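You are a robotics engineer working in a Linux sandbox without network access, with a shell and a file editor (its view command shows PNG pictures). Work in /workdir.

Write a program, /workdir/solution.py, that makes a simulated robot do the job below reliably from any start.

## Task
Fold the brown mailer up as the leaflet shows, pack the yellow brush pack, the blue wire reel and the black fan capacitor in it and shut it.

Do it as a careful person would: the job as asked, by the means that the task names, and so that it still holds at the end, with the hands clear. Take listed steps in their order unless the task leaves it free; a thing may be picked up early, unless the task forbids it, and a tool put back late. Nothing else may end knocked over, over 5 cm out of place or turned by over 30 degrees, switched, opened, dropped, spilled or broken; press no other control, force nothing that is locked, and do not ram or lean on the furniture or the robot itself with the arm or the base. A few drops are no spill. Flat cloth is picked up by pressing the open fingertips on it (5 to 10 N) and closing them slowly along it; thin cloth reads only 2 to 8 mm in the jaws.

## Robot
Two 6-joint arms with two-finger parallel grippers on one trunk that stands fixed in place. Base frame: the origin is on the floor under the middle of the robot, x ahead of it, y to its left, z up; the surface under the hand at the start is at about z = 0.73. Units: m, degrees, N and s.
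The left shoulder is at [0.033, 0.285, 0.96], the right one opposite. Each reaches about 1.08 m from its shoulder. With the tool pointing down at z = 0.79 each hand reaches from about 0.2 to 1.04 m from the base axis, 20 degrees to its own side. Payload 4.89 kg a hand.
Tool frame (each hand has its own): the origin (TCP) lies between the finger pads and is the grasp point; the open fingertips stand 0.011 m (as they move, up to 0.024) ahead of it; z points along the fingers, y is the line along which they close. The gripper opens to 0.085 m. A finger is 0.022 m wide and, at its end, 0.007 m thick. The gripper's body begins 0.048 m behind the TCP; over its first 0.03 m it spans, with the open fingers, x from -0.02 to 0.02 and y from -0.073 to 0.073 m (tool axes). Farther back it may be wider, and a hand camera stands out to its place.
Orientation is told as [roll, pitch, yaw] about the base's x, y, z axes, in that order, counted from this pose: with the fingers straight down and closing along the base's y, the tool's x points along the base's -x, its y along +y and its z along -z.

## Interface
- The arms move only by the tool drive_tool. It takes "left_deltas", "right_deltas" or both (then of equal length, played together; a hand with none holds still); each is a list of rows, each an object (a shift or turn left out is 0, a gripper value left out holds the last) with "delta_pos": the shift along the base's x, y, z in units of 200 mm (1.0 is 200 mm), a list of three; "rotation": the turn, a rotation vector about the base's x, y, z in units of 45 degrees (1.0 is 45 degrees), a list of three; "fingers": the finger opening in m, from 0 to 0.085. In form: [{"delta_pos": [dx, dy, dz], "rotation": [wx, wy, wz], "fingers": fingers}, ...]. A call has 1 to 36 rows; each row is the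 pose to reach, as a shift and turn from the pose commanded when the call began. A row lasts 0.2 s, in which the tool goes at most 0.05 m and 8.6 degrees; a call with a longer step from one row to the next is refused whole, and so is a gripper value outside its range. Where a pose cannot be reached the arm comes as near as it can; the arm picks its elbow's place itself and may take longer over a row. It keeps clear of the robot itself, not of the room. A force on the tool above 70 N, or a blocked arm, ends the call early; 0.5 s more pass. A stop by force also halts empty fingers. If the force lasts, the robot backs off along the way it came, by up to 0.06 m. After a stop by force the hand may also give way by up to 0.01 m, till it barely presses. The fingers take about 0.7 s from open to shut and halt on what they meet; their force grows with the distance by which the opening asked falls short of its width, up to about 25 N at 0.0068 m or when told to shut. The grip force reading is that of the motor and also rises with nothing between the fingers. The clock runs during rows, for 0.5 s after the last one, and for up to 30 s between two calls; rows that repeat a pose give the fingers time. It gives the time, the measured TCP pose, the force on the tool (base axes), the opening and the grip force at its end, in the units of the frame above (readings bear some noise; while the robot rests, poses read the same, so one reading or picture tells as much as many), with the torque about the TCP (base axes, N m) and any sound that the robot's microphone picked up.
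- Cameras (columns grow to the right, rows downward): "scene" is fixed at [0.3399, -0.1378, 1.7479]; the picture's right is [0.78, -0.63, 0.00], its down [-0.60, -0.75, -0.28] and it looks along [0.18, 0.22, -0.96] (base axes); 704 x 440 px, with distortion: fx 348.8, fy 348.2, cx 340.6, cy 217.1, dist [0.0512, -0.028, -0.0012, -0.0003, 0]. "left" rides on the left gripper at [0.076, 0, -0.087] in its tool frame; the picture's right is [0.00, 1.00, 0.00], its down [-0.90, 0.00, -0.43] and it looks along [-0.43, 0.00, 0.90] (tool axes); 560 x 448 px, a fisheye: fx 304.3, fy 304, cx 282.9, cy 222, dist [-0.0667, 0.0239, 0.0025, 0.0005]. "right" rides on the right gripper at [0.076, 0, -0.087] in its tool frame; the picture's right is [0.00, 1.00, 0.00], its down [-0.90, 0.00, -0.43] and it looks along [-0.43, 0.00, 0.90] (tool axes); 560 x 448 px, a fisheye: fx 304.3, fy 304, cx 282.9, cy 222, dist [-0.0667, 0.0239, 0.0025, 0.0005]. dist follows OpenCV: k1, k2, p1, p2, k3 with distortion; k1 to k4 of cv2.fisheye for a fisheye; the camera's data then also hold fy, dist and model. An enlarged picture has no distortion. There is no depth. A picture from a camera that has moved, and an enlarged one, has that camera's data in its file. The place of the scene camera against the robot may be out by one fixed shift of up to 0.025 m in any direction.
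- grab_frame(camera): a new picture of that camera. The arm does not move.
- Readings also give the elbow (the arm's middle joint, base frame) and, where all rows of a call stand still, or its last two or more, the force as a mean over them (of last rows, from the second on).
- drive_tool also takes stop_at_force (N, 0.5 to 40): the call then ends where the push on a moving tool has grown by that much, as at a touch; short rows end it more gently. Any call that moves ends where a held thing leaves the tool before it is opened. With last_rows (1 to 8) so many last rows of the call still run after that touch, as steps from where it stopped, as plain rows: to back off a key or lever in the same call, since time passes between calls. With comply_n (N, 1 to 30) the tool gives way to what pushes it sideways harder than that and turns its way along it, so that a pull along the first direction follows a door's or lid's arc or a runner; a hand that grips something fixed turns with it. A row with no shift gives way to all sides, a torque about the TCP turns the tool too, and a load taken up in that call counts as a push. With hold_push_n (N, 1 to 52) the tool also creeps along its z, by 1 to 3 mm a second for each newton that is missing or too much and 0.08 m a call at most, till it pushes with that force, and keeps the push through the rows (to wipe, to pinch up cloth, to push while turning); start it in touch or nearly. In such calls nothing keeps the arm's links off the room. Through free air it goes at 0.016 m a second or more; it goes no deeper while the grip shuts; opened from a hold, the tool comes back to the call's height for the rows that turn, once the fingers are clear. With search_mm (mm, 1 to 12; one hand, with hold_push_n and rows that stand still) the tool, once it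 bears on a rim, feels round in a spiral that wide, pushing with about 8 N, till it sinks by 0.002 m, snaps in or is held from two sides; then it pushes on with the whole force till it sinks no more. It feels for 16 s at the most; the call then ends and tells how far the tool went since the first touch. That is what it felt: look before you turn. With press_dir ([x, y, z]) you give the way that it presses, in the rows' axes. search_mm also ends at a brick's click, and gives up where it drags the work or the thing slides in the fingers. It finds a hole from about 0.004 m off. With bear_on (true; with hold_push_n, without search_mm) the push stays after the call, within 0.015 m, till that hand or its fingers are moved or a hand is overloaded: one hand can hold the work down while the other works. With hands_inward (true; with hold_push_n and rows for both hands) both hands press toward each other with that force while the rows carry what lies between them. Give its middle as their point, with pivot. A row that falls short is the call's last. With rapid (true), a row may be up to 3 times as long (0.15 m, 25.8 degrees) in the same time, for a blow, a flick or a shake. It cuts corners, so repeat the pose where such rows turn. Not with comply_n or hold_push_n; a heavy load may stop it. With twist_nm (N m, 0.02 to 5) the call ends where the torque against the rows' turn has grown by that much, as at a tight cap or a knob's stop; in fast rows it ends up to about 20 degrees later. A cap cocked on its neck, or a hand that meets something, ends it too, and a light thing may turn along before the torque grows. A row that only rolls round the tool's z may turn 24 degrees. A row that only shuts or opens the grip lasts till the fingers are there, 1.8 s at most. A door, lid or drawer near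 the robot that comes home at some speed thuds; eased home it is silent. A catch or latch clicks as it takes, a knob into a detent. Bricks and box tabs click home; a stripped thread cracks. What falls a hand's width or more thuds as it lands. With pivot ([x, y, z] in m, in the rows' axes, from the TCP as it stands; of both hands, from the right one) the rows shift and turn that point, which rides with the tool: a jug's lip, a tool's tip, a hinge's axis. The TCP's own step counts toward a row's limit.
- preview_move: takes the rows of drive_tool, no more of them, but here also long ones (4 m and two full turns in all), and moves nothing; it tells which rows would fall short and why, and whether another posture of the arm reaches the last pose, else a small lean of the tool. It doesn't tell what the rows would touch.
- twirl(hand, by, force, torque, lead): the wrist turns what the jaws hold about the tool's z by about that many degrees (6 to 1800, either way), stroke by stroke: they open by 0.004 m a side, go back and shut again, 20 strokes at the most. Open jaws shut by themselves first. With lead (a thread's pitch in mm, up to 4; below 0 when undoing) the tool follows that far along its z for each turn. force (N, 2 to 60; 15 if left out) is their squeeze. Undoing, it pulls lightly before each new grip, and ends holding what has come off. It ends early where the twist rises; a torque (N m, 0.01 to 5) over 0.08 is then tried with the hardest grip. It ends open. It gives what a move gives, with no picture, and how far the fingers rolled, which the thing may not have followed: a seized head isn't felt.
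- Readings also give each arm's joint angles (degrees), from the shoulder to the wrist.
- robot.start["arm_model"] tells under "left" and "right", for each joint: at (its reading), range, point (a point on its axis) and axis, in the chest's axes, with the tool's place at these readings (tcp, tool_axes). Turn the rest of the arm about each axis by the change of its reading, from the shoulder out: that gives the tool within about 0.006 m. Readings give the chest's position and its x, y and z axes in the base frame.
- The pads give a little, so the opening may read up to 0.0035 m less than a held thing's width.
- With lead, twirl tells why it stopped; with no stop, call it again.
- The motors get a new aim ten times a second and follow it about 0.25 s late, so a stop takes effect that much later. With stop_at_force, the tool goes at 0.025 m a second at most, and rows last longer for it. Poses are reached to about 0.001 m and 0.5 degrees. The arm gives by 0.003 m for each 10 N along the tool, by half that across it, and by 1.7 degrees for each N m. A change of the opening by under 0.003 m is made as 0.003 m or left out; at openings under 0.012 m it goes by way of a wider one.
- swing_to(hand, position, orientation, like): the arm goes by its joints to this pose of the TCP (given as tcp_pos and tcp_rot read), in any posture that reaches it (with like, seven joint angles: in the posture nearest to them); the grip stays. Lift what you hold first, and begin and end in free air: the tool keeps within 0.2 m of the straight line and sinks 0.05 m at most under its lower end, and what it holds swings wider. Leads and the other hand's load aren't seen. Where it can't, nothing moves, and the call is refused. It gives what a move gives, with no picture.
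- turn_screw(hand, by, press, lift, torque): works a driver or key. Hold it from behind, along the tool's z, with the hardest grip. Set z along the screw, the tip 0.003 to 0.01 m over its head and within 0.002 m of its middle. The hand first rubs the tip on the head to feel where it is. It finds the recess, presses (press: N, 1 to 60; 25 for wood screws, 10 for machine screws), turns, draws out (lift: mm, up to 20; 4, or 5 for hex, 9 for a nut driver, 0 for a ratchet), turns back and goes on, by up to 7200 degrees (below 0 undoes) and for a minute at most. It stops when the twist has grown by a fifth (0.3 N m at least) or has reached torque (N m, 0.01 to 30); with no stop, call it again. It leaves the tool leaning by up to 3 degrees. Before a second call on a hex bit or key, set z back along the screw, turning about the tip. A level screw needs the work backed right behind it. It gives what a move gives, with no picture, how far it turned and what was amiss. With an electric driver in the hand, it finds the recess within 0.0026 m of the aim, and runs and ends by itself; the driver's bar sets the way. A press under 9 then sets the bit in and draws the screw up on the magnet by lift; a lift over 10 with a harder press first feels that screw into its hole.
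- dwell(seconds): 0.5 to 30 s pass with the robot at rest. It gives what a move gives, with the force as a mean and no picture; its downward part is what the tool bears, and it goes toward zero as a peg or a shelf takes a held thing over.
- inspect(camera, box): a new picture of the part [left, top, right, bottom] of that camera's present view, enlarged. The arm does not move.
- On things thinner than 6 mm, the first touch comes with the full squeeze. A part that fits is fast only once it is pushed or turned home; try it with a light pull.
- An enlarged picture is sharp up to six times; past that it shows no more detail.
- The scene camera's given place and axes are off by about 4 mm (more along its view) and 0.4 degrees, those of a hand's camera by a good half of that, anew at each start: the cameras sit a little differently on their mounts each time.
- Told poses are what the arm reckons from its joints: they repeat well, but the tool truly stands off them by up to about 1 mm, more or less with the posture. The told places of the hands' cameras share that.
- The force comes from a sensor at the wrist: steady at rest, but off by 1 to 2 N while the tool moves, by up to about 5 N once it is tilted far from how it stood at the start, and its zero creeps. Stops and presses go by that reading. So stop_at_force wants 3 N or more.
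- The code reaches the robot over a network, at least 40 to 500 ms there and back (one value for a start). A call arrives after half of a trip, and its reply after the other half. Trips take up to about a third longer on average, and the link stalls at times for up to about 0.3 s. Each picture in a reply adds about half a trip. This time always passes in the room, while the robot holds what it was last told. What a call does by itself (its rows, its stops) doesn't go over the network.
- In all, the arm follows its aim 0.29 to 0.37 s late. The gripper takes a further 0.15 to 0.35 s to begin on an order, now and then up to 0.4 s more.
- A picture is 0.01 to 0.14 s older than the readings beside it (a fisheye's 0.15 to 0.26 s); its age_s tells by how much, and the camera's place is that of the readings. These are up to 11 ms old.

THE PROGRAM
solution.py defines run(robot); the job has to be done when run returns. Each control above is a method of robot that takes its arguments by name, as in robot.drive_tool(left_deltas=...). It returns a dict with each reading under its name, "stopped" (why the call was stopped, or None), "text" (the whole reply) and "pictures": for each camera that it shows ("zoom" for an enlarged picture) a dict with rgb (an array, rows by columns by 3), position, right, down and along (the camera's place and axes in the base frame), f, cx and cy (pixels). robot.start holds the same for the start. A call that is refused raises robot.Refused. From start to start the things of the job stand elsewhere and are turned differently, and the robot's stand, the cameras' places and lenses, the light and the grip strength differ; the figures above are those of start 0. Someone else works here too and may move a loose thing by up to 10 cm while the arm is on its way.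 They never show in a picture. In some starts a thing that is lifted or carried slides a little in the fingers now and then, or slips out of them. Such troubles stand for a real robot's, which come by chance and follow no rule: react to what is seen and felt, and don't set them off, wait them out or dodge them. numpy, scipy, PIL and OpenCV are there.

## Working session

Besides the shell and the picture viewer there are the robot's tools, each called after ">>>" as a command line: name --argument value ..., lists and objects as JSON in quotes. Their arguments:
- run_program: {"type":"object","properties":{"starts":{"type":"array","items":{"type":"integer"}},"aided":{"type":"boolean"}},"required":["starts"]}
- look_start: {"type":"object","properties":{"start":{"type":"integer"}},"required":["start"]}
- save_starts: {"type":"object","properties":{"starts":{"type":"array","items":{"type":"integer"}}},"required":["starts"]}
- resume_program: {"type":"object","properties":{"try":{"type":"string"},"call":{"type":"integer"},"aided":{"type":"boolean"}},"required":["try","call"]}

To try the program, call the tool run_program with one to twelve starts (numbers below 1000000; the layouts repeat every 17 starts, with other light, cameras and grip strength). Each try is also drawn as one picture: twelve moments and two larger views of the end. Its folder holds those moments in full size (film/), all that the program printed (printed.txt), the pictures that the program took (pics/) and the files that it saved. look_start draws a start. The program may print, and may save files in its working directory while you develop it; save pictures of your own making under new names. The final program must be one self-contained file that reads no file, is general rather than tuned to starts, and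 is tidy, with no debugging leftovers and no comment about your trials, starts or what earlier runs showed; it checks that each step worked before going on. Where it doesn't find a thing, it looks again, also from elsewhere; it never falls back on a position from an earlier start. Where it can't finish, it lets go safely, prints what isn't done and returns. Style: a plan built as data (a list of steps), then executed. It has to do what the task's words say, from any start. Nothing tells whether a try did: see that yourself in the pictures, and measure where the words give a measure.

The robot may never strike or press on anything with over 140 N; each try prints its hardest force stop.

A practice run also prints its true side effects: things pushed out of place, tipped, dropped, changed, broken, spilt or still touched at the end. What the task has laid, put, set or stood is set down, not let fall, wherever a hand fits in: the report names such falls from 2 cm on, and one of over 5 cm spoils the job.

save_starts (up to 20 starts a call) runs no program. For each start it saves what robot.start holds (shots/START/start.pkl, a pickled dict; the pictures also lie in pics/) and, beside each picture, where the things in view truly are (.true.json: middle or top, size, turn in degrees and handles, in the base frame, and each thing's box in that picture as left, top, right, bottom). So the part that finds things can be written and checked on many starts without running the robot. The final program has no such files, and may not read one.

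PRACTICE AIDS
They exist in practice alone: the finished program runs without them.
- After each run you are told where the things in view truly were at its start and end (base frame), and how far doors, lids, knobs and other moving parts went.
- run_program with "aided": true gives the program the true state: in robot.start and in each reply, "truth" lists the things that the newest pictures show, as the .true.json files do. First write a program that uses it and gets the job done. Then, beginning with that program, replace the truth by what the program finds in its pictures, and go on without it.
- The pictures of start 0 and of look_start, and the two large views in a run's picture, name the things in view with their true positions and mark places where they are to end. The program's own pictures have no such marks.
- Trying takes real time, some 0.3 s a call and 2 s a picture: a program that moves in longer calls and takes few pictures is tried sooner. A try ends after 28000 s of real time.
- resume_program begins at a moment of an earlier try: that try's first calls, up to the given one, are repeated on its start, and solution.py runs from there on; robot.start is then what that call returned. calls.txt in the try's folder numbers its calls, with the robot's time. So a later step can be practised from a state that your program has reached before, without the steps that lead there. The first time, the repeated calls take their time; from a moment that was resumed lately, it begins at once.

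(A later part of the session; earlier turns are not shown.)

```bash
cd /workdir; cat src/c_fold.py; cat src/dev.py; cat mk.sh
```

```text
# ---------------------------------------------------------------------------------------------
# Folding
# ---------------------------------------------------------------------------------------------

class Folder:
    def __init__(self, arms, eyes):
        self.arms, self.eyes = arms, eyes

    @property
    def frame(self):
        return self.eyes.frame

    def go(self, hand, poses, side=RIGHT, **options):
        stopped = self.arms.move({hand: [self.frame.place(mirrored(p, side)) for p in poses]}, **options)
        if stopped:
            raise Trouble(f'the {HAND[hand]} hand was stopped: {stopped}')

    def both(self, worker, holder, side=RIGHT, **options):
        paths = {side: worker, -side: holder}
        stopped = self.arms.move({h: [self.frame.place(mirrored(p, side)) for p in poses] for h, poses in paths.items() if poses}, **options)
        if stopped:
            raise Trouble(f'a hand was stopped: {stopped}')

    def here(self, hand, side=RIGHT):
        aim = self.arms.aim[hand]
        return mirrored(Pose(self.frame.from_base(aim.p), self.frame.R.T @ aim.R, aim.w), side)

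    def hold(self, hand, force=30.0, sideways=(0, 0, 0), gap=6.0):
        self.arms.bear_down(hand, force, gap, self.frame.R @ vec(*sideways))

    def tip_blank(self, edge):
        """Presses the overhanging front wall down, so that the lid's end rises for a finger."""
        lever = 118 + edge
        def press(a, up=0.0):
            return tool((-20, edge - lever * cos(a), 3 - lever * sin(a) + up), 0, (0, 0), 85, (-9.5, 0, 0))
        self.both([self.fork(6, 150, 60), self.fork(6, 150)], [press(0, 60), press(0, 5)])
        self.go(LEFT, [press(a, -1.2) for a in span(0, 18.5, 4)] + [press(18.5, -1.2)])
        log(self, 'seesaw')
        self.go(RIGHT, [self.fork(6)], step=25)
        self.go(LEFT, [press(a) for a in span(18.5, 0, 3)] + [press(0, 25)])
        log(self, 'on fork')

    @staticmethod
    def fork(a, u=65, up=0.0):
        lean = ramp(a, [6, 35, 90, 130], [62, 54, 32, 25])
        yaw = ramp(a, [6, 35, 90], [0, 28, 90])
        return tool((u, 64 + 220 * cos(a), 4 + 220 * sin(a) + up), yaw, (lean, 0), ramp(a, [90, 120], [85, 60]), (0, -ramp(a, [90, 120], [85, 60]) / 2, 0))

    def back_wall(self):
        hold = tool((-30, 5, 18), 0, (0, 0), 85)
        self.go(LEFT, [shifted(hold, 12 * UP), hold])
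        self.hold(LEFT, 25, gap=15)
        log(self, 'held')
        self.go(RIGHT, [self.fork(a) for a in span(6, 70, 6)])
        log(self, 'push70')
        self.go(RIGHT, [self.fork(a) for a in span(70, 18, 8)])
        log(self, 'back')
        hold = tool((-168, -5, 11), -90, (-25, 0), 85)
        self.go(LEFT, [shifted(self.here(LEFT), 30 * UP), shifted(hold, 25 * UP), hold])
        self.hold(LEFT, 22)
        for a0, a1 in ((18, 95), (95, 149)):
            self.go(RIGHT, [self.fork(a) for a in span(a0, a1, 7)])
            log(self, f'push{a1}')
        self.arms.wait(5)
        self.go(RIGHT, [self.fork(a) for a in span(149, 75, 8)] + [self.fork(75, 150)])
        log(self, 'free')

    def front_wall(self):
        def under(a, r):
            return tool(vec(65, -64 - r * cos(a) - 1.5 * sin(a), 1.5 + r * sin(a) - 1.5 * cos(a)), 0, (0, -ramp(a, [50, 90], [35, 30])), 0, (-11, 0, 0))
        hold = tool((-55, 22, 9), 0, (0, -5), 85)
        self.both([tool((190, 40, 220)), tool((150, -120, 140)), under(25, 110), under(-18, 100), under(-22, 64)],
                  [shifted(self.here(LEFT), 40 * UP), tool((-170, -40, 60), 0, (0, -5), 85), tool((-55, -10, 60), 0, (0, -5), 85), hold])
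        self.hold(LEFT, 35)
        log(self, 'held')
        for a0, a1 in ((-22, 30), (30, 143)):
            self.go(RIGHT, [under(a, ramp(a, [20, 80], [63, 56])) for a in span(a0, a1, 9)])
            log(self, f'push{a1}')
        self.arms.wait(5)
        self.go(RIGHT, [under(a, 58) for a in span(143, 65, 12)] + [under(60, 90)])
        log(self, 'free')

    def ears(self, side):
        def front(a, top=False):
            along, out = vec(cos(a), sin(a), 0), vec(sin(a), -cos(a), 0)
            lean = (ramp(a, [0, 60, 110, 150], [0, 33, 33, 15]), -ramp(a, [0, 45, 120, 150], [18, 18, -14, -18]))
            return touching(vec(99.8, -66.5, ramp(a, [100, 150], [20, 15])) + 47 * along + 1.5 * out, out, 0, lean)
        def back(a):
            along, out = vec(cos(a), -sin(a), 0), vec(sin(a), cos(a), 0)
            lean = (ramp(a, [0, 70, 110, 150], [36, 38, 25, 5]), ramp(a, [0, 40, 100, 150], [32, 22, -18, -33]))
            return touching(vec(99.8, 66.5, ramp(a, [100, 150], [20, 15])) + 47 * along + 1.5 * out, out, 90, lean)
        hold = tool((-150, 0, 9), 0, (0, 0), 85)
        self.both([shifted(front(-25), 90 * UP), front(-25)], [shifted(self.here(-side, side), 90 * UP), shifted(hold, 90 * UP), hold], side)
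        self.hold(-side, 20)
        for name, ear in (('front', front), ('back', back)):
            if name == 'back':
                self.go(side, [tool((200, -20, 30), 45, (30, 0)), shifted(ear(-25), (50, -20, 10)), shifted(ear(-25), (30, 0, 0)), ear(-25)], side)
            self.go(side, [ear(a) for a in span(-25, EAR, 10)], side)
            log(self, name + ' ear over')
            self.arms.wait(5)
            self.go(side, [ear(a) for a in span(EAR, 70, 12)], side)
            log(self, name + ' ear free')
        self.go(side, [shifted(ear(70), (50, -20, 60)), tool((220, -40, 130))], side)

    def side_wall(self, side):
        pivot = vec(0, 64, 0)
        def pinch(tilt, w, up=0.0):
            pose, R = tool((-30, -64, 40 + up), -90, (0, 0), w), turn([-tilt, 0, 0])
            return Pose(pivot + R @ (pose.p - pivot), R @ pose.R, w)
        def fork(u, v, z, lean, w=85):
            return tool((u, v, z), 0, (lean, 0), w, (0, -w / 2, 0))
        def raising(a):
            r = ramp(a, [8, 60], [128, 122])
            return fork(103.3 + r * cos(a) + 1.5 * sin(a), ramp(a, [20, 80], [-38, 5]), 1.5 + r * sin(a), ramp(a, [15, 90], [50, 25]), ramp(a, [30, 80], [85, 45]))
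        def bending(g):
            return fork(103.3 - 48 * sin(g) + 1.5, 5, 76 + 48 * cos(g) + 4 * sin(g), 25, 45)
        def rolling(g):
            half = (180 - g) / 2
            w = 2 * 36 * sin(half) + 9.6 * cos(half)
            return tool((104.8, 8, 76 - 36 - 4 * sin(half)), 0, (half, 0), w, (0, -w / 2, 0))
        def pushing(a, g):
            apex = vec(103.3 + 74 * cos(a), 8, 1.5 + 74 * sin(a))
            at = apex + 38 * vec(cos(a + g), 0, sin(a + g)) + 3 * vec(sin(a + g), 0, -cos(a + g))
            return tool(at, 0, (48, 0), 58, (0, 29, 0))
        self.both([fork(290, -38, 100, 50), fork(290, -38, 17, 50)], [shifted(self.here(-side, side), 100 * UP), shifted(pinch(0, 50, 70), (0, -10, 0)), shifted(pinch(0, 50), (0, -5, 0))], side)
        self.go(-side, [shifted(pinch(0, 0), (0, 0, 0))] * 4, side)
        log(self, 'pinched')
        self.go(-side, [pinch(t, 0) for t in span(0, 20, 4)], side)
        log(self, 'tilted')
        self.go(side, [raising(7)], side, step=25)
        self.go(-side, [pinch(t, 0) for t in span(20, 0, 4)], side)
        self.arms.press(-side, -UP, 12, 3.2, 0, 10)
        log(self, 'on fork')
        self.go(side, [raising(a) for a in span(7, 50, 6)], side)
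        log(self, 'raise50')
        self.go(side, [raising(a) for a in span(50, 90, 6)] + [bending(g) for g in span(0, 80, 10)], side)
        log(self, 'bent')
        self.go(side, [bending(g) for g in span(80, 0, 12)] + [raising(a) for a in span(90, 50, 8)], side)
        log(self, 'free')
        self.go(side, [fork(250, 5, 80, 45, 58), shifted(pushing(48, 25), (60, 0, 0)), pushing(48, 25)], side)
        log(self, 'again')
        self.go(side, [pushing(a, ramp(a, [48, 90], [25, 45])) for a in span(48, 90, 7)] + [pushing(90, g) for g in span(45, 85, 8)], side)
        log(self, 'pushed')
        self.go(side, [rolling(g) for g in span(90, 150, 6)], side)
        log(self, 'roll150')
        self.go(side, [rolling(g) for g in span(150, 172, 5)] + [rolling(180)._replace(w=0)] * 5, side)
        log(self, 'squeezed')
        self.go(side, [rolling(180)._replace(w=30)] * 4 + [shifted(rolling(180)._replace(w=30), 70 * UP)], side)
        self.arms.shift(-side, 3 * UP)
        self.go(-side, [pinch(0, 40)] * 4 + [pinch(0, 40, 70)], side)
        log(self, 'done')

EAR = 152

def touching(at, out, yaw, lean):
    """Shut fingers whose tip just touches a face with the outward normal given."""
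    n = tool(at, yaw, lean).R.T @ out
    return tool(at, yaw, lean, 0, (-PAD_HALF_WIDTH * np.clip(5 * n[0], -1, 1), -PAD_THICKNESS * np.clip(5 * n[1], -1, 1), 0))

np.set_printoptions(precision=1, suppress=True, linewidth=200)
SH={'front wall':'F','back wall':'B','lid':'lid','tuck flap':'tuck','left front ear':'lfe','right front ear':'rfe','left back ear':'lbe','right back ear':'rbe','left outer wall':'lo','left wall top':'lt','left inner wall':'li','right outer wall':'ro','right wall top':'rt','right inner wall':'ri','left lid wing':'lw','right lid wing':'rw'}
def truth(arms): return {t['name']:t for t in arms.reply.get('truth',[])}
def log(job,tag=''):
    arms=job.arms; t=truth(arms); m=t.get('brown mailer',{})
    s=' '.join(f"{v}={t['brown mailer '+k]['now']:.0f}" for k,v in SH.items() if 'brown mailer '+k in t and abs(t['brown mailer '+k]['now'])>0.5)
    F=' '.join(f"{'LR'[h>0]}{job.frame.R.T@arms.force(h)}" for h in HAND).replace('  ',' ').replace('[ ','[')
    e=[f"{'LR'[h>0]}err{job.frame.R.T@(arms.pose(h).p-arms.aim[h].p)}" for h in HAND if np.linalg.norm(arms.pose(h).p-arms.aim[h].p)>1.5+0.45*np.linalg.norm(arms.force(h))]
    print(f"{arms.reply['clock']:.0f} {tag}: {s} | {' '.join(str(int(round(x*1000))) for x in m.get('centre',[]))} {m.get('yaw')} t{m.get('tilt')} {F}",*e)
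    extra={l.strip() for l in arms.heard.replace('clock:','\nclock:').split('\n') if l.strip() and not l.startswith(('left_','right_','clock','chest','right joints','left joints'))}
    if extra: print('    !',' / '.join(extra)[:400])
    arms.heard=''
    if type(arms.robot).__name__=='Mock': print('      ',arms.robot.report()); arms.robot.snap()
class TrueEyes:
    def __init__(s,arms): s.arms=arms; s.err=vec(0,0,0)
    def locate(s):
        t=truth(s.arms)
        if 'brown mailer' not in t: print('no truth'); return
        m=t['brown mailer']; yaw=m['yaw']
        A=[np.degrees(np.arctan2(*(k*np.array(t['brown mailer '+n]['axis'])[1::-1]))) for n,k in(('front wall',-1),('back wall',1)) if 'axis' in t.get('brown mailer '+n,{})]
        V=[np.array(t['brown mailer '+n]['pivot']) for n in('left outer wall','right outer wall') if 'pivot' in t.get('brown mailer '+n,{})]
        if len(V)==2: d=V[1]-V[0]; A.append(np.degrees(np.arctan2(d[1],d[0])))
        yaw=np.mean([yaw]+A)
        s.frame=Frame(m['centre'][0]*1000+s.err[0],m['centre'][1]*1000+s.err[1],729.4,yaw+s.err[2])
def snapshot(job,name,cam='scene',half=130):
    from PIL import Image
    r=job.arms.robot
    if type(r).__name__=='Mock': return
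    if cam=='scene':
        p=r.start['pictures']['scene'] if 'scene' in r.start.get('pictures',{}) else r.grab_frame(camera='scene')['pictures']['scene']
        d=job.frame.to_base(vec(0,0,60))/1000-p['position']; x,y=p['f']*np.array([d@p['right'],d@p['down']])/(d@p['along'])+[p['cx'],p['cy']]
        im=r.inspect(camera='scene',box=[int(x-half),int(y-half*.625),int(x+half),int(y+half*.625)])['pictures']['zoom']['rgb']
    else: im=r.grab_frame(camera=cam)['pictures'][cam]['rgb']
    Image.fromarray(im).save(name+'.png')
def begin(robot):
    arms=Arms(robot); eyes=TrueEyes(arms)
    arms.move({LEFT:[Pose(vec(450,450,1000),TOOL_DOWN_BASE,85)],RIGHT:[Pose(vec(450,-400,1000),TOOL_DOWN_BASE,0)]})
    arms.reply={**arms.reply,**robot.grab_frame(camera='scene')}
    eyes.locate(); return Folder(arms,eyes)
def resume(robot,shut={}):
    """after a resume: the aim is the pose plus what the force bends"""
    arms=Arms(robot); eyes=TrueEyes(arms); eyes.locate()
    for h in HAND:
        a=arms.aim[h]; F=arms.force(h)
        if np.linalg.norm(F)>5: a=shifted(a,-F/3.2*vec(0.5,0.5,1))
        arms.aim[h]=a._replace(w=0 if a.w<2 else 85 if a.w>83 else a.w)
    return Folder(arms,eyes)
#!/bin/bash
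cd /workdir; cat src/a_motion.py src/c_fold.py src/dev.py "$@" > solution.py
```

```bash
cd /workdir; cat rep/mock.py; cat rep/h.py; cat rep/t2.py
```

```text
"""My own replica of the mailer and the two hands, with a mock of the robot's interface."""
import numpy as np, mujoco, pickle, cv2
from scipy.spatial import ConvexHull
from scipy.spatial.transform import Rotation as Rot
R0=np.diag([-1.,1,-1]); TZ=0.7294
def rect(a,b,c,d): return [(a,c),(b,c),(b,d),(a,d)]
def mir(p,su=1,sv=1): return [(su*u,sv*v) for u,v in p]
EAR=[(100.8,135.2),(135,132.6),(160.2,119),(160.2,71),(156.5,67.4),(100.8,67.4)]
WING=[(93.3,140),(104,142),(114,146),(126,155),(140,169),(156.3,192),(156.3,233),(93.3,255)]
TUCK=[(87.8,261.4),(87.8,308),(85,318.5),(77.3,326.2),(66.8,329)]; TUCK=TUCK+mir(TUCK,-1)[::-1]
P={'base':(None,None,None,rect(-103,103,-64,64),0),
 'front wall':('base',(0,-64),(-1,0),rect(-100.8,100.8,-137.1,-64),200),
 'back wall':('base',(0,64),(1,0),rect(-100.8,100.8,64,137.1),200),
 'lid':('back wall',(0,137.1),(1,0),rect(-93.3,93.3,137.1,261.4),186),
 'tuck flap':('lid',(0,261.4),(1,0),TUCK,175)}
for n,s in(('left',-1),('right',1)):
    P[n+' front ear']=('front wall',(s*99.8,0),(0,-s),mir(EAR,s,-1),68)
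    P[n+' back ear']=('back wall',(s*99.8,0),(0,-s),mir(EAR,s),68)
    P[n+' outer wall']=('base',(s*103.3,0),(0,-s),mir(rect(103.3,176.4,-65.5,65.5),s),131)
    P[n+' wall top']=(n+' outer wall',(s*176.4,0),(0,-s),mir(rect(177.3,183,-61.7,61.7),s),123)
    P[n+' inner wall']=(n+' wall top',(s*183,0),(0,-s),mir(rect(183,253.3,-59.5,59.5),s),123)
    P[n+' lid wing']=('lid',(s*92.2,0),(0,-s),mir(WING,s),115)
def tip_ahead(w): return 0.011+np.sqrt(0.057**2-(0.0375-(0.0853-w)/2)**2)-0.043
def xml(items,mu,xe):
    meshes=[]
    def mesh(n,V): meshes.append(f'<mesh name="{n}" vertex="{" ".join("%.5f"%x for x in np.ravel(V)/1000)}"/>'); return f'type="mesh" mesh="{n}"'
    def panel(n):
        par,piv,ax,out,L=P[n]; k=n.replace(' ','_')
        V=[(u,v,z) for u,v in out for z in(-1.5,1.5)]
        if len(out)==4 or n=='tuck flap':
            a=np.array(V); g=f'type="box" pos="{" ".join(map(str,a.mean(0)/1000))}" size="{" ".join(map(str,np.ptp(a,axis=0)/2000))}"'
        else: g=mesh(k,V)
        j='<freejoint name="base"/>' if par is None else f'<joint name="{n}" pos="{piv[0]/1000} {piv[1]/1000} 0" axis="{ax[0]} {ax[1]} 0" range="-120 {95 if ("top" in n or "inner" in n) else 178}" armature="2e-5" damping="0.004" frictionloss="0.01" stiffness="1" solimpfriction="0.99 0.999 0.001" solreffriction="0.004 1"/>'
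        return f'<body name="{n}">{j}<geom name="{n}" {g} density="170" friction="0.4" contype="1" conaffinity="7"/>'+''.join(panel(c) for c in P if P[c][0]==n)+'</body>'
    def hand(h,ct):
        A=f'contype="{ct}" conaffinity="{9}" priority="1" mass="0.01"'
        s=f'<body name="{h}c" gravcomp="1"><freejoint name="{h}c"/><inertial pos="0 0 0" mass="1e4" diaginertia="1e3 1e3 1e3"/><body name="{h}" gravcomp="1"><inertial pos="0 0 0" mass="1" diaginertia=".01 .01 .01"/>'
        for i,k in enumerate((3000,1700,3200)): s+=f'<joint name="{h}s{i}" type="slide" axis="{" ".join(map(str,np.eye(3)[i]))}" stiffness="{k}" damping="120"/>'
        for i in range(3): s+=f'<joint name="{h}r{i}" axis="{" ".join(map(str,np.eye(3)[i]))}" stiffness="34" damping="1.5"/>'
        s+=f'<geom name="{h} palm" {mesh(h+"palm",[(x*a,y*b,z) for a,b,z in((15,14,-50),(20,38,-62),(30,38,-100)) for x in(-1,1) for y in(-1,1)])} {A} friction="0.6"/>'
        s+=f'<geom name="{h} body" type="cylinder" pos="0 0 -0.17" size="0.04 0.07" {A} friction="0.6"/><geom name="{h} wrist" type="capsule" pos="0 0 -0.245" size="0.045 0.02" {A} friction="0.6"/>'
        s+=f'<geom name="{h} sidebox" type="box" pos="-0.04 0 -0.104" size="0.012 0.016 0.019" {A} friction="0.6"/><geom name="{h} camera" type="box" pos="0.08 0 -0.1" size="0.015 0.018 0.018" {A} friction="0.6"/><geom name="{h} bracket" type="box" pos="0.05 0 -0.125" size="0.03 0.015 0.008" {A} friction="0.6"/>'
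        for f,g in(('A',1),('B',-1)):
            s+=f'<body name="{h}{f}" gravcomp="1"><inertial pos="0 0 0" mass="0.1" diaginertia="1e-4 1e-4 1e-4"/><joint name="{h}{f}y" type="slide" axis="0 {g} 0" damping="20"/><joint name="{h}{f}z" type="slide" axis="0 0 1" damping="20"/>'
            s+=f'<geom name="{h} pad{f}" type="box" pos="0 {g*0.003} -0.01875" size="0.0095 0.003 0.01875" {A} friction="{mu}"/><geom name="{h} padw{f}" type="box" pos="0 {g*0.003} -0.02" size="0.011 0.0029 0.0175" {A} friction="{mu}"/>'
            s+=f'<geom name="{h} follower{f}" {mesh(h+"fol"+f,[(x,g*y,z) for x in(-7.5,7.5) for y,z in((6,-6),(12.5,-8),(30,-45),(28,-54),(6,-52))])} {A} friction="{mu}"/>'
            s+=f'<body name="{h}{f}l" pos="0 {g*0.0075} -0.0445" gravcomp="1"><inertial pos="0 0 0" mass="0.01" diaginertia="1e-4 1e-4 1e-4"/><joint name="{h}{f}l" axis="{-g} 0 0" damping="0.5" armature="0.002"/><geom name="{h} link{f}" type="box" pos="0 0 -0.0285" size="0.0195 0.0045 0.033" {A} friction="0.6"/></body>'
            s+=f'<body name="{h}{f}o" pos="0 {g*0.0255} -0.051" gravcomp="1"><inertial pos="0 0 0" mass="0.01" diaginertia="1e-4 1e-4 1e-4"/><joint name="{h}{f}o" axis="{-g} 0 0" damping="0.5" armature="0.002"/><geom name="{h} coupler{f}" type="box" pos="0 0 -0.0235" size="0.0135 0.006 0.028" {A} friction="0.6"/></body></body>'
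        return s+'</body></body>'
    body=panel('base')+hand('left',2)+hand('right',4)
    for n,(p,sz,yaw) in items.items():
        g=f'type="cylinder" size="{sz[0]/2} {sz[2]/2}"' if 'reel' in n else f'type="box" size="{sz[0]/2} {sz[1]/2} {sz[2]/2}"'
        body+=f'<body name="{n}" pos="{p[0]} {p[1]} {TZ+sz[2]/2}" euler="0 0 {yaw}"><freejoint/><geom name="{n}" {g} mass="0.035" friction="0.4" contype="1" conaffinity="7"/></body>'
    act=''.join(f'<position name="{h}{f}y" joint="{h}{f}y" kp="7000" forcerange="-25 25"/><position name="{h}{f}z" joint="{h}{f}z" kp="30000"/><position name="{h}{f}l" joint="{h}{f}l" kp="50"/><position name="{h}{f}o" joint="{h}{f}o" kp="50"/>' for h in('left','right') for f in 'AB')
    eq=''.join(f'<joint joint1="{h}Ay" joint2="{h}By" solref="0.004 1" solimp="0.99 0.999 0.001"/>' for h in('left','right'))
    ex=''.join(f'<exclude body1="{n} outer wall" body2="{n} inner wall"/>' for n in('left','right'))
    return f'''<mujoco><option timestep="0.001" integrator="implicitfast" cone="elliptic" impratio="30"/><default><geom solref="0.004 1" solimp="0.98 0.999 0.0005"/></default><asset>{"".join(meshes)}</asset>
<worldbody><geom name="table" type="box" pos="{xe+0.4} 0 {TZ-0.02}" size="0.4 0.8 0.02" friction="0.38" contype="8" conaffinity="7"/>{body}</worldbody><actuator>{act}</actuator><equality>{eq}</equality><contact>{ex}</contact></mujoco>'''
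class Refused(Exception): pass
class Mock:
    Refused=Refused
    def __init__(s,c=(0.53,0.0),yaw=-90,items={},mu=0.65,angles={},folds={},xe=0.445):
        s.m=m=mujoco.MjModel.from_xml_string(xml(items,mu,xe)); s.d=d=mujoco.MjData(m); s.items=items
        d.qpos[:3]=[c[0],c[1],TZ+0.0015]; d.qpos[3:7]=[np.cos(np.radians(yaw/2)),0,0,np.sin(np.radians(yaw/2))]
        s.names=[n for n in P if n!='base']; J=[m.joint(n) for n in s.names]
        s.ji=np.array([j.id for j in J]); s.qi=np.array([j.qposadr[0] for j in J]); s.vi=np.array([j.dofadr[0] for j in J])
        s.L=np.array([P[n][4] for n in s.names])/1000; s.th0=np.zeros(16); s.big=np.full(16,15.); s.creep=np.zeros(16); s.latched={'left':False,'right':False}
        for n,a in folds.items():
            i=s.names.index(n); s.big[i]=a; s.creep[i]=1; s.th0[i]=0.6*(a-15)+min(10,a/9)-8.5*min(1,(a-15)/40); d.qpos[s.qi[i]]=np.radians(angles.get(n,s.th0[i]+8))
        for n,a in angles.items(): d.qpos[s.qi[s.names.index(n)]]=np.radians(a)
        s.H=('left','right'); s.cmd={'left':(np.array([0.5,0.25,1.0]),R0),'right':(np.array([0.5,-0.25,1.0]),R0)}
        s.w={h:0.085 for h in s.H}; s.wnow=dict(s.w); s.cq={h:m.joint(h+'c').qposadr[0] for h in s.H}; s.cv={h:m.joint(h+'c').dofadr[0] for h in s.H}
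        s.sq={h:m.joint(h+'s0').qposadr[0] for h in s.H}; s.ai={h:m.actuator(h+'Ay').id for h in s.H}; s.fq={h:m.joint(h+'Ay').qposadr[0] for h in s.H}
        s.gn=[m.geom(i).name for i in range(m.ngeom)]; s.touch={}; s.frames=[]; s.calls=0; s.minhh=1; s.poses=[]; s.sound=None
        for h in s.H:
            for f in 'AB': d.joint(h+f+'y').qpos=0.0425; d.joint(h+f+'z').qpos=0.011
        s.hg={h:[i for i,n in enumerate(s.gn) if n.startswith(h+' ') and n not in P] for h in s.H}
        s.play(s.cmd,s.cmd,0.5); s.start=s.reply()
    def crease(s,dt):
        th=np.degrees(s.d.qpos[s.qi]); s.big=np.maximum(s.big,np.abs(th)); x=np.minimum(1,(s.big-15)/40)
        e0=15+0.4*(s.big-15)+8.5*x; held=np.abs(th-s.th0)>e0-np.minimum(10,s.big/9)*s.creep-3
        s.creep=np.where(held,s.creep+(1-s.creep)*dt/2.5,s.creep)*np.exp(-np.maximum(0,th-getattr(s,'thp',th))*held/15); s.thp=th
        e=e0-np.minimum(10,s.big/9)*s.creep*x; s.th0=np.clip(s.th0,th-e,th+e)
        k=s.L*(1.5-0.55*x)/np.radians(e0); s.m.jnt_stiffness[s.ji]=k; s.m.qpos_spring[s.qi]=np.radians(s.th0); s.m.dof_frictionloss[s.vi]=k*np.radians(1+7.5*x)
        for n in s.H:
            I=[s.names.index(n+q) for q in(' outer wall',' wall top',' inner wall')]
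            if not s.latched[n] and abs(th[I[0]]-90)<5 and th[I].sum()>267: s.latched[n]=True; s.sound='click'
            if s.latched[n]: s.m.qpos_spring[s.qi[I]]=np.pi/2; s.m.jnt_stiffness[s.ji[I]]=6
    def force(s,h): return s.R(h)@(s.d.qpos[s.sq[h]:s.sq[h]+3]*np.array([3000,1700,3200]))
    def R(s,h): return s.d.body(h).xmat.reshape(3,3).copy()
    def play(s,A,B,T,stop=None):
        d=s.d; n=max(1,int(round(T/0.02))); r={h:Rot.from_matrix(A[h][1].T@B[h][1]).as_rotvec() for h in s.H}
        Q={h:(Rot.from_matrix(A[h][1])*Rot.from_rotvec(np.outer(np.arange(n+1)/n,r[h]))).as_quat()[:,[3,0,1,2]] for h in s.H}
        for k in range(n):
            for h in s.H:
                q,v=s.cq[h],s.cv[h]; d.qpos[q:q+3]=A[h][0]+(B[h][0]-A[h][0])*k/n; d.qpos[q+3:q+7]=Q[h][k]
                d.qvel[v:v+3]=(B[h][0]-A[h][0])/(n*0.02); d.qvel[v+3:v+6]=r[h]/(n*0.02)
                s.wnow[h]+=np.clip(s.w[h]-s.wnow[h],-0.0024,0.0024); w=float(np.clip(2*d.qpos[s.fq[h]],0,0.0853)); a=np.arcsin((w/2-0.005)/0.057)
                c=[s.wnow[h]/2-(0.002 if s.wnow[h]<1e-4 and w>0.001 else 0),tip_ahead(w),a,0.78*(a+0.087)-0.66+0.75*w/0.085*0.0+0.0]
                c[3]=np.arctan2(w/2+0.0255-(0.056+0.006*w/0.085),0.045); i=s.ai[h]; d.ctrl[i:i+8]=c+c
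            s.crease(0.02); mujoco.mj_step(s.m,d,20)
            if k%2==0:
                f=np.zeros(6)
                for i in range(d.ncon):
                    a,b=s.gn[d.contact.geom1[i]],s.gn[d.contact.geom2[i]]
                    if 'table' in(a,b) and (a in P or b in P or a in s.items or b in s.items): continue
                    mujoco.mj_contactForce(s.m,d,i,f)
                    if f[0]>0.3: key=' / '.join(sorted((a,b))); s.touch[key]=max(s.touch.get(key,0),f[0])
            if stop:
                why=stop()
                if why: return why,{h:(A[h][0]+(B[h][0]-A[h][0])*(k+1)/n,Rot.from_quat(Q[h][k+1][[1,2,3,0]]).as_matrix()) for h in s.H}
        return None,B
    def gap(s):
        return min(mujoco.mj_geomDistance(s.m,s.d,a,b,0.1,None) for a in s.hg['left'] for b in s.hg['right'])
    def drive_tool(s,left_deltas=None,right_deltas=None,stop_at_force=None,**kw):
        assert not kw,kw
        rows={'left':left_deltas,'right':right_deltas}; N=len(left_deltas or right_deltas); assert 1<=N<=36
        c0=dict(s.cmd); F0={h:s.force(h) for h in s.H}; why=None; s.sound=None
        for i in range(N):
            B=dict(s.cmd); T=0.2; mv={}
            for h in s.H:
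                if rows[h]:
                    r=rows[h][i]; B[h]=(c0[h][0]+0.2*np.array(r.get('delta_pos',[0,0,0])),Rot.from_rotvec(np.radians(45)*np.array(r.get('rotation',[0,0,0]))).as_matrix()@c0[h][1])
                    dp=B[h][0]-s.cmd[h][0]; dist=np.linalg.norm(dp); ang=np.degrees(Rot.from_matrix(B[h][1]@s.cmd[h][1].T).magnitude())
                    if dist>0.05 or ang>8.6: raise Refused(f'step {dist} {ang}')
                    if 'fingers' in r:
                        assert 0<=r['fingers']<=0.085
                        if dist<1e-6 and ang<1e-3 and abs(r['fingers']-s.w[h])>1e-3: T=max(T,0.3+abs(r['fingers']-s.wnow[h])/0.12)
                        s.w[h]=r['fingers']
                    if dist>1e-6: mv[h]=dp/dist
                    if stop_at_force: T=max(T,dist/0.025)
            def stop():
                for h in s.H:
                    if np.linalg.norm(s.force(h))>70: return 'overload'
                    if stop_at_force and h in mv and -(s.force(h)-F0[h])@mv[h]>stop_at_force: return 'touch'
            why,s.cmd=s.play(s.cmd,B,T,stop); s.poses.append(dict(s.cmd))
            if np.linalg.norm(s.cmd['left'][0]-s.cmd['right'][0])<0.35: s.minhh=min(s.minhh,s.gap())
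            if getattr(s,'rec',0) and len(s.poses)%s.rec==0: s.snap()
            if why: break
        s.play(s.cmd,s.cmd,0.5); return s.reply(why)
    def dwell(s,seconds): s.play(s.cmd,s.cmd,seconds); return s.reply()
    def grab_frame(s,camera): r=s.reply(); r['pictures']={camera:{'rgb':np.zeros((4,4,3),np.uint8)}}; return r
    def reply(s,why=None):
        s.calls+=1; d=s.d; r={'stopped':why,'text':'','clock':d.time}
        if s.sound: r['text']='sound: click'
        for h in s.H:
            r[h+'_tcp_pos']=d.body(h).xpos.copy().tolist(); r[h+'_tcp_rot']=Rot.from_matrix(s.R(h)@R0).as_euler('xyz',degrees=True).tolist()
            r[h+'_contact_force']=s.force(h).tolist(); r[h+'_gripper_width']=2*d.qpos[s.fq[h]]; r[h+'_finger_force']=abs(d.actuator_force[s.ai[h]])
        def thing(n,b):
            Rm=d.body(b).xmat.reshape(3,3); return {'name':n,'centre':d.body(b).xpos.copy().tolist(),'yaw':round(float(np.degrees(np.arctan2(Rm[1,0],Rm[0,0]))),1),'tilt':round(float(np.degrees(np.arccos(min(1,Rm[2,2])))))}
        r['truth']=[thing('brown mailer','base')]+[{'name':'brown mailer '+n,'now':float(np.degrees(d.qpos[q]))} for n,q in zip(s.names,s.qi)]+[thing(n,n) for n in s.items]
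        return r
    def report(s):
        out='; '.join(f'{k} {v:.0f}' for k,v in s.touch.items()).replace('left ','l ').replace('right ','r ')+f' | gap {s.minhh*1000:.0f}'; s.touch={}; s.minhh=1; return out
    def hulls(s):
        if not hasattr(s,'_h'):
            s._h=[]; m=s.m
            for g in range(1,m.ngeom):
                t,z=m.geom_type[g],m.geom_size[g]
                if t==6: V=np.array([(a,b,c) for a in(-1,1) for b in(-1,1) for c in(-1,1)])*z
                elif t==7: k=m.geom_dataid[g]; V=m.mesh_vert[m.mesh_vertadr[k]:m.mesh_vertadr[k]+m.mesh_vertnum[k]].astype(float)
                else: V=np.array([(z[0]*np.cos(a),z[0]*np.sin(a),c*(z[1]+(z[0] if t==3 else 0))) for a in np.arange(12)*np.pi/6 for c in(-1,1)])
                H=ConvexHull(V); s._h.append((g,V,H.simplices,H.equations[:,:3]))
        return s._h
    def snap(s): s.frames.append((s.d.time,s.d.geom_xpos.copy(),s.d.geom_xmat.copy(),s.d.qpos[:3].copy()))
    def draw(s,fr,az,el,at=(0,0,0.07),size=300,span=0.42):
        t,X,Mx,c=fr; a,e=np.radians([az,el]); f=np.array([np.cos(a)*np.cos(e),np.sin(a)*np.cos(e),-np.sin(e)]); r=np.array([np.sin(a),-np.cos(a),0]); dn=np.cross(f,r)
        C=np.stack([r,dn,f]); im=np.full((size,size,3),245,np.uint8); Z=np.full((size,size),9.); yy,xx=np.mgrid[:size,:size]
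        for g,V,S,Nn in s.hulls():
            Rm=Mx[g].reshape(3,3); W=(V@Rm.T+X[g]-c-at)@C.T; q=W[:,:2]*size/span+size/2; n=Nn@Rm.T@C.T; nm=s.gn[g]
            col=np.array((215,165,95) if nm in P else (230,230,40) if nm in s.items else (90,200,90) if 'pad' in nm else (110,130,220) if nm.startswith('left') else (220,110,110))
            for tri,nn in zip(S,n):
                if nn[2]>-1e-3: continue
                mk=np.zeros((size,size),np.uint8); cv2.fillConvexPoly(mk,np.round(q[tri]*16).astype(np.int32),1,shift=4); I=np.nonzero(mk)
                z=np.clip(W[tri[0],2]-((I[1]-q[tri[0],0])*nn[0]+(I[0]-q[tri[0],1])*nn[1])*span/size/nn[2],W[tri,2].min(),W[tri,2].max()); ok=z<Z[I]
                Z[I[0][ok],I[1][ok]]=z[ok]; im[I[0][ok],I[1][ok]]=col*(0.55+0.45*abs(nn@[0.45,0.6,0.66]))
        E=(np.abs(np.diff(Z,axis=0,prepend=9))>0.006)|(np.abs(np.diff(Z,axis=1,prepend=9))>0.006); im[E]//=2
        cv2.putText(im,f'{t:.1f}',(2,12),0,0.4,(0,0,0)); return im
    def sheet(s,name,views=((0,0),),cols=5,frames=None,**k):
        ims=[s.draw(f,*v,**k) for v in views for f in (frames or s.frames)]
        while len(ims)%cols: ims.append(np.zeros_like(ims[0]))
        cv2.imwrite(name,np.vstack([np.hstack(ims[i:i+cols]) for i in range(0,len(ims),cols)])[...,::-1])
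import sys,time; sys.path.insert(0,'/workdir/rep')
from mock import Mock
import numpy as np
for f in ('a_motion','c_fold','dev'): exec(compile(open(f'/workdir/src/{f}.py').read(),f,'exec'))
def setup(**k):
    r=Mock(**k); arms=Arms(r); eyes=TrueEyes(arms); eyes.locate(); return r,Folder(arms,eyes)
from h import *
r,J=setup()
try:
    J.arms.grip(RIGHT,85); J.tip_blank(-85); J.back_wall(); J.eyes.locate(); J.front_wall(); J.eyes.locate()
    J.ears(RIGHT); J.eyes.locate(); J.ears(LEFT)
except Trouble as e: print(e); log(J,'fail')
r.sheet('/workdir/m1.png',views=((20,25),),cols=7,size=240,span=0.7,at=(0.05,0,0.12))
```

View /workdir/start0/pics/000_scene.png

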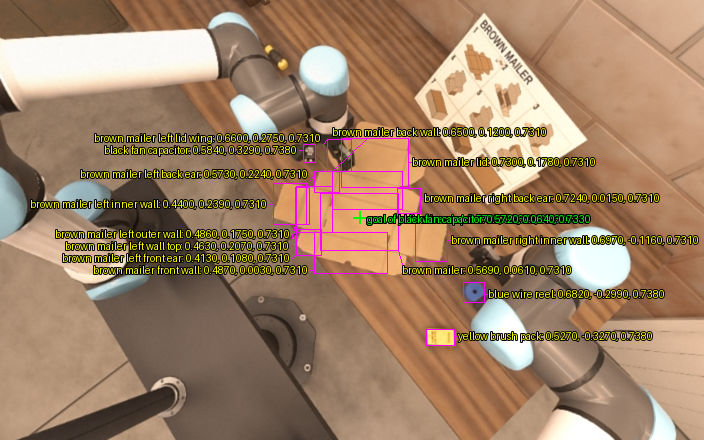

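```bash
cd /workdir; ls runs/002_start9 runs/002_start9/pics runs/003_start9 runs/003_start9/pics pics runs/019_start4; cat shots/0/pics/000_scene.true.json | head -c 5000; ls shots/0 shots/0/pics
```

```text
pics:

runs/002_start9:
a_zoom.png
b_right.png
c_right.png
calls.txt
d0_zoom.png
d1_zoom.png
d2_zoom.png
d3_zoom.png
d4_zoom.png
d5_zoom.png
film
film.png
pics
printed.txt
solution.py

runs/002_start9/pics:
000_left.json
000_left.png
000_right.json
000_right.png
000_scene.json
000_scene.png
001_zoom.json
001_zoom.png
004_right.json
004_right.png
007_right.json
007_right.png
008_zoom.json
008_zoom.png
009_zoom.json
009_zoom.png
010_zoom.json
010_zoom.png
011_zoom.json
011_zoom.png
012_zoom.json
012_zoom.png
013_zoom.json
013_zoom.png

runs/003_start9:
c2_right.png
c_right.png
calls.txt
d0_zoom.png
d10_zoom.png
d11_zoom.png
d1_zoom.png
d2_zoom.png
d3_zoom.png
d4_zoom.png
d5_zoom.png
d6_zoom.png
d7_zoom.png
d8_zoom.png
d9_zoom.png
e0_zoom.png
e1_zoom.png
e2_zoom.png
e3_zoom.png
e4_zoom.png
e5_zoom.png
f_zoom.png
film
film.png
pics
printed.txt
s_scene.png
solution.py

runs/003_start9/pics:
000_left.json
000_left.png
000_right.json
000_right.png
000_scene.json
000_scene.png
003_right.json
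003_right.png
006_right.json
006_right.png
007_zoom.json
007_zoom.png
008_zoom.json
008_zoom.png
009_zoom.json
009_zoom.png
010_zoom.json
010_zoom.png
011_zoom.json
011_zoom.png
012_zoom.json
012_zoom.png
013_zoom.json
013_zoom.png
014_zoom.json
014_zoom.png
015_zoom.json
015_zoom.png
016_zoom.json
016_zoom.png
017_zoom.json
017_zoom.png
019_zoom.json
019_zoom.png
021_scene.json
021_scene.png
022_zoom.json
022_zoom.png
023_zoom.json
023_zoom.png
024_zoom.json
024_zoom.png
025_zoom.json
025_zoom.png
026_zoom.json
026_zoom.png
027_zoom.json
027_zoom.png
028_zoom.json
028_zoom.png

runs/019_start4:
calls.txt
film
film.png
pics
printed.txt
solution.py
{"time_s": 0.0, "things": [{"name": "brown mailer", "centre": [0.569, 0.061, 0.731], "size": [0.206, 0.128, 0.003], "yaw": -54.0, "tilt": 0, "foot_top_z": [0.73, 0.733], "box": [320, 193, 398, 250]}, {"name": "yellow brush pack", "centre": [0.527, -0.327, 0.738], "size": [0.04, 0.07, 0.016], "yaw": 49.0, "tilt": 0, "foot_top_z": [0.73, 0.746], "box": [426, 329, 454, 345]}, {"name": "brown mailer inside", "top": [0.572, 0.064, 0.733], "size": [0.162, 0.101], "yaw": -54.0}, {"name": "blue wire reel", "centre": [0.682, -0.299, 0.738], "size": [0.052, 0.052, 0.017], "yaw": -168.0, "tilt": 0, "foot_top_z": [0.73, 0.747], "box": [463, 282, 484, 302]}, {"name": "black fan capacitor", "centre": [0.584, 0.329, 0.738], "size": [0.038, 0.055, 0.017], "yaw": 138.0, "tilt": 0, "foot_top_z": [0.73, 0.747], "box": [303, 144, 315, 162]}, {"name": "brown mailer left back ear", "centre": [0.573, 0.224, 0.731], "handles": [[0.557, 0.24, 0.731]], "moves": "turns", "axis": [0.81, 0.59, 0.0], "pivot": [0.592, 0.202, 0.731], "now": 0.0, "shut_open": [90.0, 0.0], "box": [314, 171, 339, 192]}, {"name": "brown mailer left outer wall", "centre": [0.486,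 0.175, 0.731], "moves": "turns", "axis": [0.81, 0.59, 0.0], "pivot": [0.508, 0.145, 0.731], "now": 0.0, "shut_open": [90.0, 0.0], "box": [296, 186, 332, 232]}, {"name": "brown mailer left wall top", "centre": [0.463, 0.207, 0.731], "moves": "turns", "axis": [0.81, 0.59, 0.0], "pivot": [0.465, 0.204, 0.731], "now": 0.0, "shut_open": [90.0, 0.0], "box": [295, 187, 309, 224]}, {"name": "brown mailer back wall", "centre": [0.65, 0.12, 0.731], "moves": "turns", "axis": [0.59, -0.81, 0.0], "pivot": [0.62, 0.099, 0.731], "now": -0.0, "shut_open": [90.0, 0.0], "box": [332, 171, 402, 209]}, {"name": "brown mailer left lid wing", "centre": [0.66, 0.275, 0.731], "handles": [[0.654, 0.306, 0.731]], "moves": "turns", "axis": [0.81, 0.59, 0.0], "pivot": [0.675, 0.252, 0.731], "now": 0.0, "shut_open": [90.0, 0.0], "box": [327, 139, 351, 171]}, {"name": "brown mailer left inner wall", "centre": [0.44, 0.239, 0.731], "handles": [[0.423, 0.262, 0.731]], "moves": "turns", "axis": [0.81, 0.59, 0.0], "pivot": [0.461, 0.21, 0.731], "now": 0.0, "shut_open": [90.0, 0.0], "box": [273, 183, 306, 224]}, {"name": "brown mailer lid", "centre": [0.73, 0.178, 0.731], "moves": "turns", "axis": [0.59, -0.81, 0.0], "pivot": [0.68, 0.142, 0.731], "now": 0.0, "shut_open": [90.0, 0.0], "box": [341, 138, 408, 187]}, {"name": "brown mailer left front ear", "centre": [0.413, 0.108, 0.731], "handles": [[0.402, 0.129, 0.731]], "moves": "turns", "axis": [0.81, 0.59, 0.0], "pivot": [0.428, 0.083, 0.731], "now": -0.0, "shut_open": [90.0, 0.0], "box": [296, 229, 321, 255]}, {"name": "brown mailer front wall", "centre": [0.487, 0.003, 0.731], "moves": "turns", "axis": [-0.59, 0.81, 0.0], "pivot": [0.517, 0.024, 0.731], "now": 0.0, "shut_open": [90.0, 0.0], "box": [314, 232, 387, 273]}, {"name": "brown mailer right inner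 wall", "centre": [0.697, -0.116, 0.731], "handles": [[0.714, -0.139, 0.731]], "moves": "turns", "axis": [-0.81, -0.59, 0.0], "pivot": [0.676, -0.087, 0.731], "now": 0.0, "shut_open": [90.0, 0.0], "box": [415, 217, 447, 261]}, {"name": "brown mailer right back ear", "centre": [0.724, 0.015, 0.731], "handles": [[0.735, -0.006, 0.731]], "moves": "turns", "axis": [-0.81, -0.59, 0.0], "pivot": [0.709, 0.04, 0.731], "now": 0.0, "shut_open": [90.0, 0.0], "box": [397, 188, 420, 213]}]}shots/0:
pics
start.pkl

shots/0/pics:
000_left.json
000_left.png
000_left.true.json
000_right.json
000_right.png
000_right.true.json
000_scene.json
000_scene.png
000_scene.true.json
```

View /workdir/runs/003_start9/f_zoom.png

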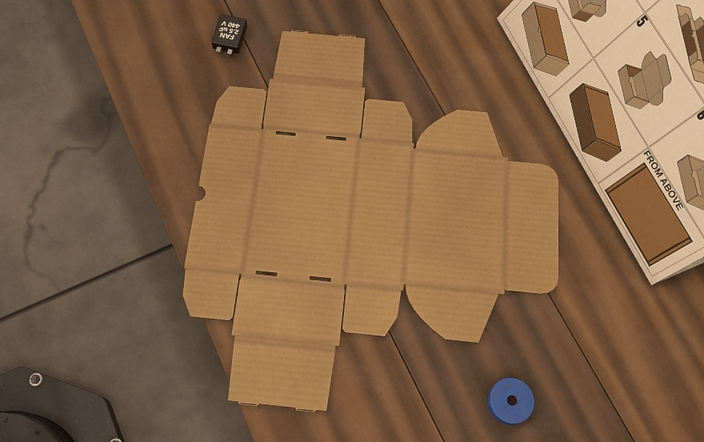

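```bash
cd /workdir/rep; time python t2.py 2>&1 | cut -c1-420
```

```text
6 seesaw: F=-5 B=-2 lid=-1 | 527 0 753 -90.0 t14 L[-0. -2.6 2.9] R[-0. -0. -0.]
       front wall / l padA 1; front wall / l padB 1 | gap 1000
9 on fork: B=1 lid=1 | 529 0 739 -90.0 t5 L[-0. -0. -0.] R[0.  0.1 -0.3]
       front wall / l padA 1; front wall / l padB 1; r padB / tuck flap 0 | gap 1000
12 held: B=7 lid=5 | 530 0 731 -89.8 t0 L[-0.3 1.1 23.6] R[0.3 -0.3 -0.9]
       r padB / tuck flap 0; r padwB / tuck flap 1; base / l padB 4; base / l padA 4 | gap 100
15 push70: B=67 lid=8 tuck=2 | 531 1 731 -89.2 t0 L[-1.5 3. 23.8] R[5.2 0. -2.7]
       base / l padA 3; base / l padB 4; r padwB / tuck flap 3; r padB / tuck flap 1; r linkB / tuck flap 5 | gap 38
18 back: B=23 | 531 1 731 -89.2 t0 L[-1.4 2.8 23.6] R[0. 0. -0.]
       base / l padA 3; base / l padB 3; r linkB / tuck flap 5; r padB / tuck flap 1; r padwB / tuck flap 1 | gap 38
26 push95: B=91 lid=7 tuck=1 lfe=2 lo=2 lt=1 ro=-1 | 530 1 734 -89.1 t2 L[0.2 0. 22.3] R[0.4 0.9 -0.2]
       l outer wall / l padA 7; l outer wall / l padB 7; r padwB / tuck flap 1; r padB / tuck flap 1; l back ear / l outer wall 1 | gap 100
29 push149: B=138 lid=17 tuck=2 lbe=-5 rbe=-5 lt=1 | 530 1 731 -89.1 t0 L[0.2 -0. 22.3] R[0. 1.5 1.2]
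       r padB / tuck flap 2; l outer wall / l padA 6; l outer wall / l padB 6; l back ear / l padwA 1; base / l back ear 32; base / r back ear 34; r back ear / r outer wall 9; l back ear / l outer wall 8 | gap 100
37 free: B=79 lid=1 lt=1 | 529 2 731 -89.2 t0 L[0.2 -0. 22.3] R[0. 0. -0.]
       base / l back ear 29; base / r back ear 29; r padB / tuck flap 2; l back ear / l outer wall 6; r back ear / r outer wall 6; l outer wall / l padA 6; l outer wall / l padB 6; l back ear / l padwA 1 | gap 100
43 held: B=77 lid=1 | 529 2 731 -89.2 t0 L[0.  0.6 35.2] R[0. 0. -0.]
       base / l padA 6; base / l padB 9; l outer wall / l padA 4 | gap 100
45 push30: F=33 B=76 lid=1 | 529 2 731 -89.1 t0 L[0.  0.7 35.2] R[0.1 -3. -2.2]
       base / l padA 5; base / l padB 9; l outer wall / l padA 4; front wall / r padwA 4; front wall / r padwB 2 | gap 95
49 push143: F=139 B=75 lid=1 lfe=-6 rfe=-6 | 529 2 731 -89.1 t0 L[0.  0.7 35.2] R[-0.1 -4.8 8.9]
       base / l padA 5; base / l padB 9; front wall / r padwA 4; front wall / r padwB 2; l outer wall / l padA 4; front wall / r padA 3; front wall / r padB 3; l front ear / l outer wall 11; base / l front ear 52; base / r front ear 52; r front ear / r outer wall 11 | gap 42
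56 free: F=83 B=73 lid=1 | 529 2 731 -89.0 t0 L[0.  0.8 35.2] R[0. -0. -0.]
       base / l front ear 47; base / r front ear 47; base / l padA 5; base / l padB 9; front wall / r padA 3; front wall / r padB 3; l front ear / l outer wall 5; r front ear / r outer wall 5; l outer wall / l padA 4 | gap 43
63 front ear over: F=85 B=72 rfe=152 | 529 2 731 -89.0 t0 L[-0.  0.1 18.8] R[0.9 0.9 0.9]
       l inner wall / l padA 3; base / l padB 2; l outer wall / l padB 1; r front ear / r linkA 1; r front ear / r padwA 2; r front ear / r padA 2; r followerA / r front ear 2 | gap 96
70 front ear free: F=80 B=71 rfe=90 | 529 2 731 -89.1 t0 L[-0.1 0.1 18.8] R[0. 0. -0.]
       base / l padB 1; r front ear / r padA 1; r front ear / r padwA 1; l outer wall / l padB 1; l inner wall / l padA 2 | gap 100
78 back ear over: F=67 B=82 lid=1 rfe=148 rbe=152 | 529 2 731 -89.3 t0 L[-0.1 -0. 18.8] R[2.1 -0.4 1.6]
       base / l padB 2; l outer wall / l padB 1; l inner wall / l padA 2; r back ear / r followerA 2; r back ear / r padA 3; r lid wing / r sidebox 2; r back ear / r padwA 2; r back ear / r padwB 2; r back ear / r padB 2; r followerA / r front ear 1; r couplerA / r front ear 5 | gap 100
85 back ear free: F=68 B=78 lid=1 rfe=90 rbe=89 | 530 3 731 -89.1 t0 L[-0.2 -0.1 18.9] R[0. -0. 0.]
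       base / l padB 1; r couplerA / r front ear 1; r back ear / r padB 1; l outer wall / l padB 1; l inner wall / l padA 2 | gap 100
96 front ear over: F=76 B=70 lfe=171 rfe=72 rbe=86 | 543 -8 731 -94.4 t0 L[-1.7 2.3 0.4] R[0.9 -0.2 18.8]
       base / l padB 1; l outer wall / l padB 1; l inner wall / l padA 2; l front ear / l padwA 8; l front ear / l padwB 26; r front ear / r linkA 5; base / r padA 4; r padB / r wall top 2; r inner wall / r padB 1; l followerB / l front ear 5; l front ear / l linkB 16; l front ear / l padB 4; l front ear / l padA 3 | gap 100
103 front ear free: F=72 B=70 lfe=101 rfe=75 rbe=85 | 543 -8 731 -94.0 t0 L[-0. 0. -0.] R[0.9 -0.3 18.8]
       base / r padA 3; l front ear / l padA 3; r padB / r wall top 2; r inner wall / r padB 1; l front ear / l padB 2; r front ear / r linkA 0 | gap 100
111 back ear over: F=92 B=75 lid=1 lfe=115 rfe=77 rbe=83 | 543 -30 731 -93.6 t0 L[-22.7  1.8 14.6] R[10.8 1.6 19.1]
       base / r padA 6; r padB / r wall top 4; r inner wall / r padB 2; r front ear / r linkA 1; l back ear / l padA 24; r outer wall / r padB 8; r back ear / r linkA 3; l couplerB / l front ear 15; front wall / l couplerB 14; r front ear / r palm 12; front wall / l palm 12; l front ear / l palm 12 | gap 100
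118 back ear free: F=89 B=73 lid=1 lfe=97 rfe=78 rbe=83 | 541 -29 731 -92.9 t0 L[-0. -0. 0.] R[6.7 0.7 19. ]
       base / r padA 4; front wall / l palm 4; front wall / l couplerB 12; l front ear / l palm 16; l couplerB / l front ear 9; r outer wall / r padB 4; r front ear / r outer wall 2; r front ear / r palm 6 | gap 100
real	0m23.600s
user	0m23.149s
sys	0m0.118s
```

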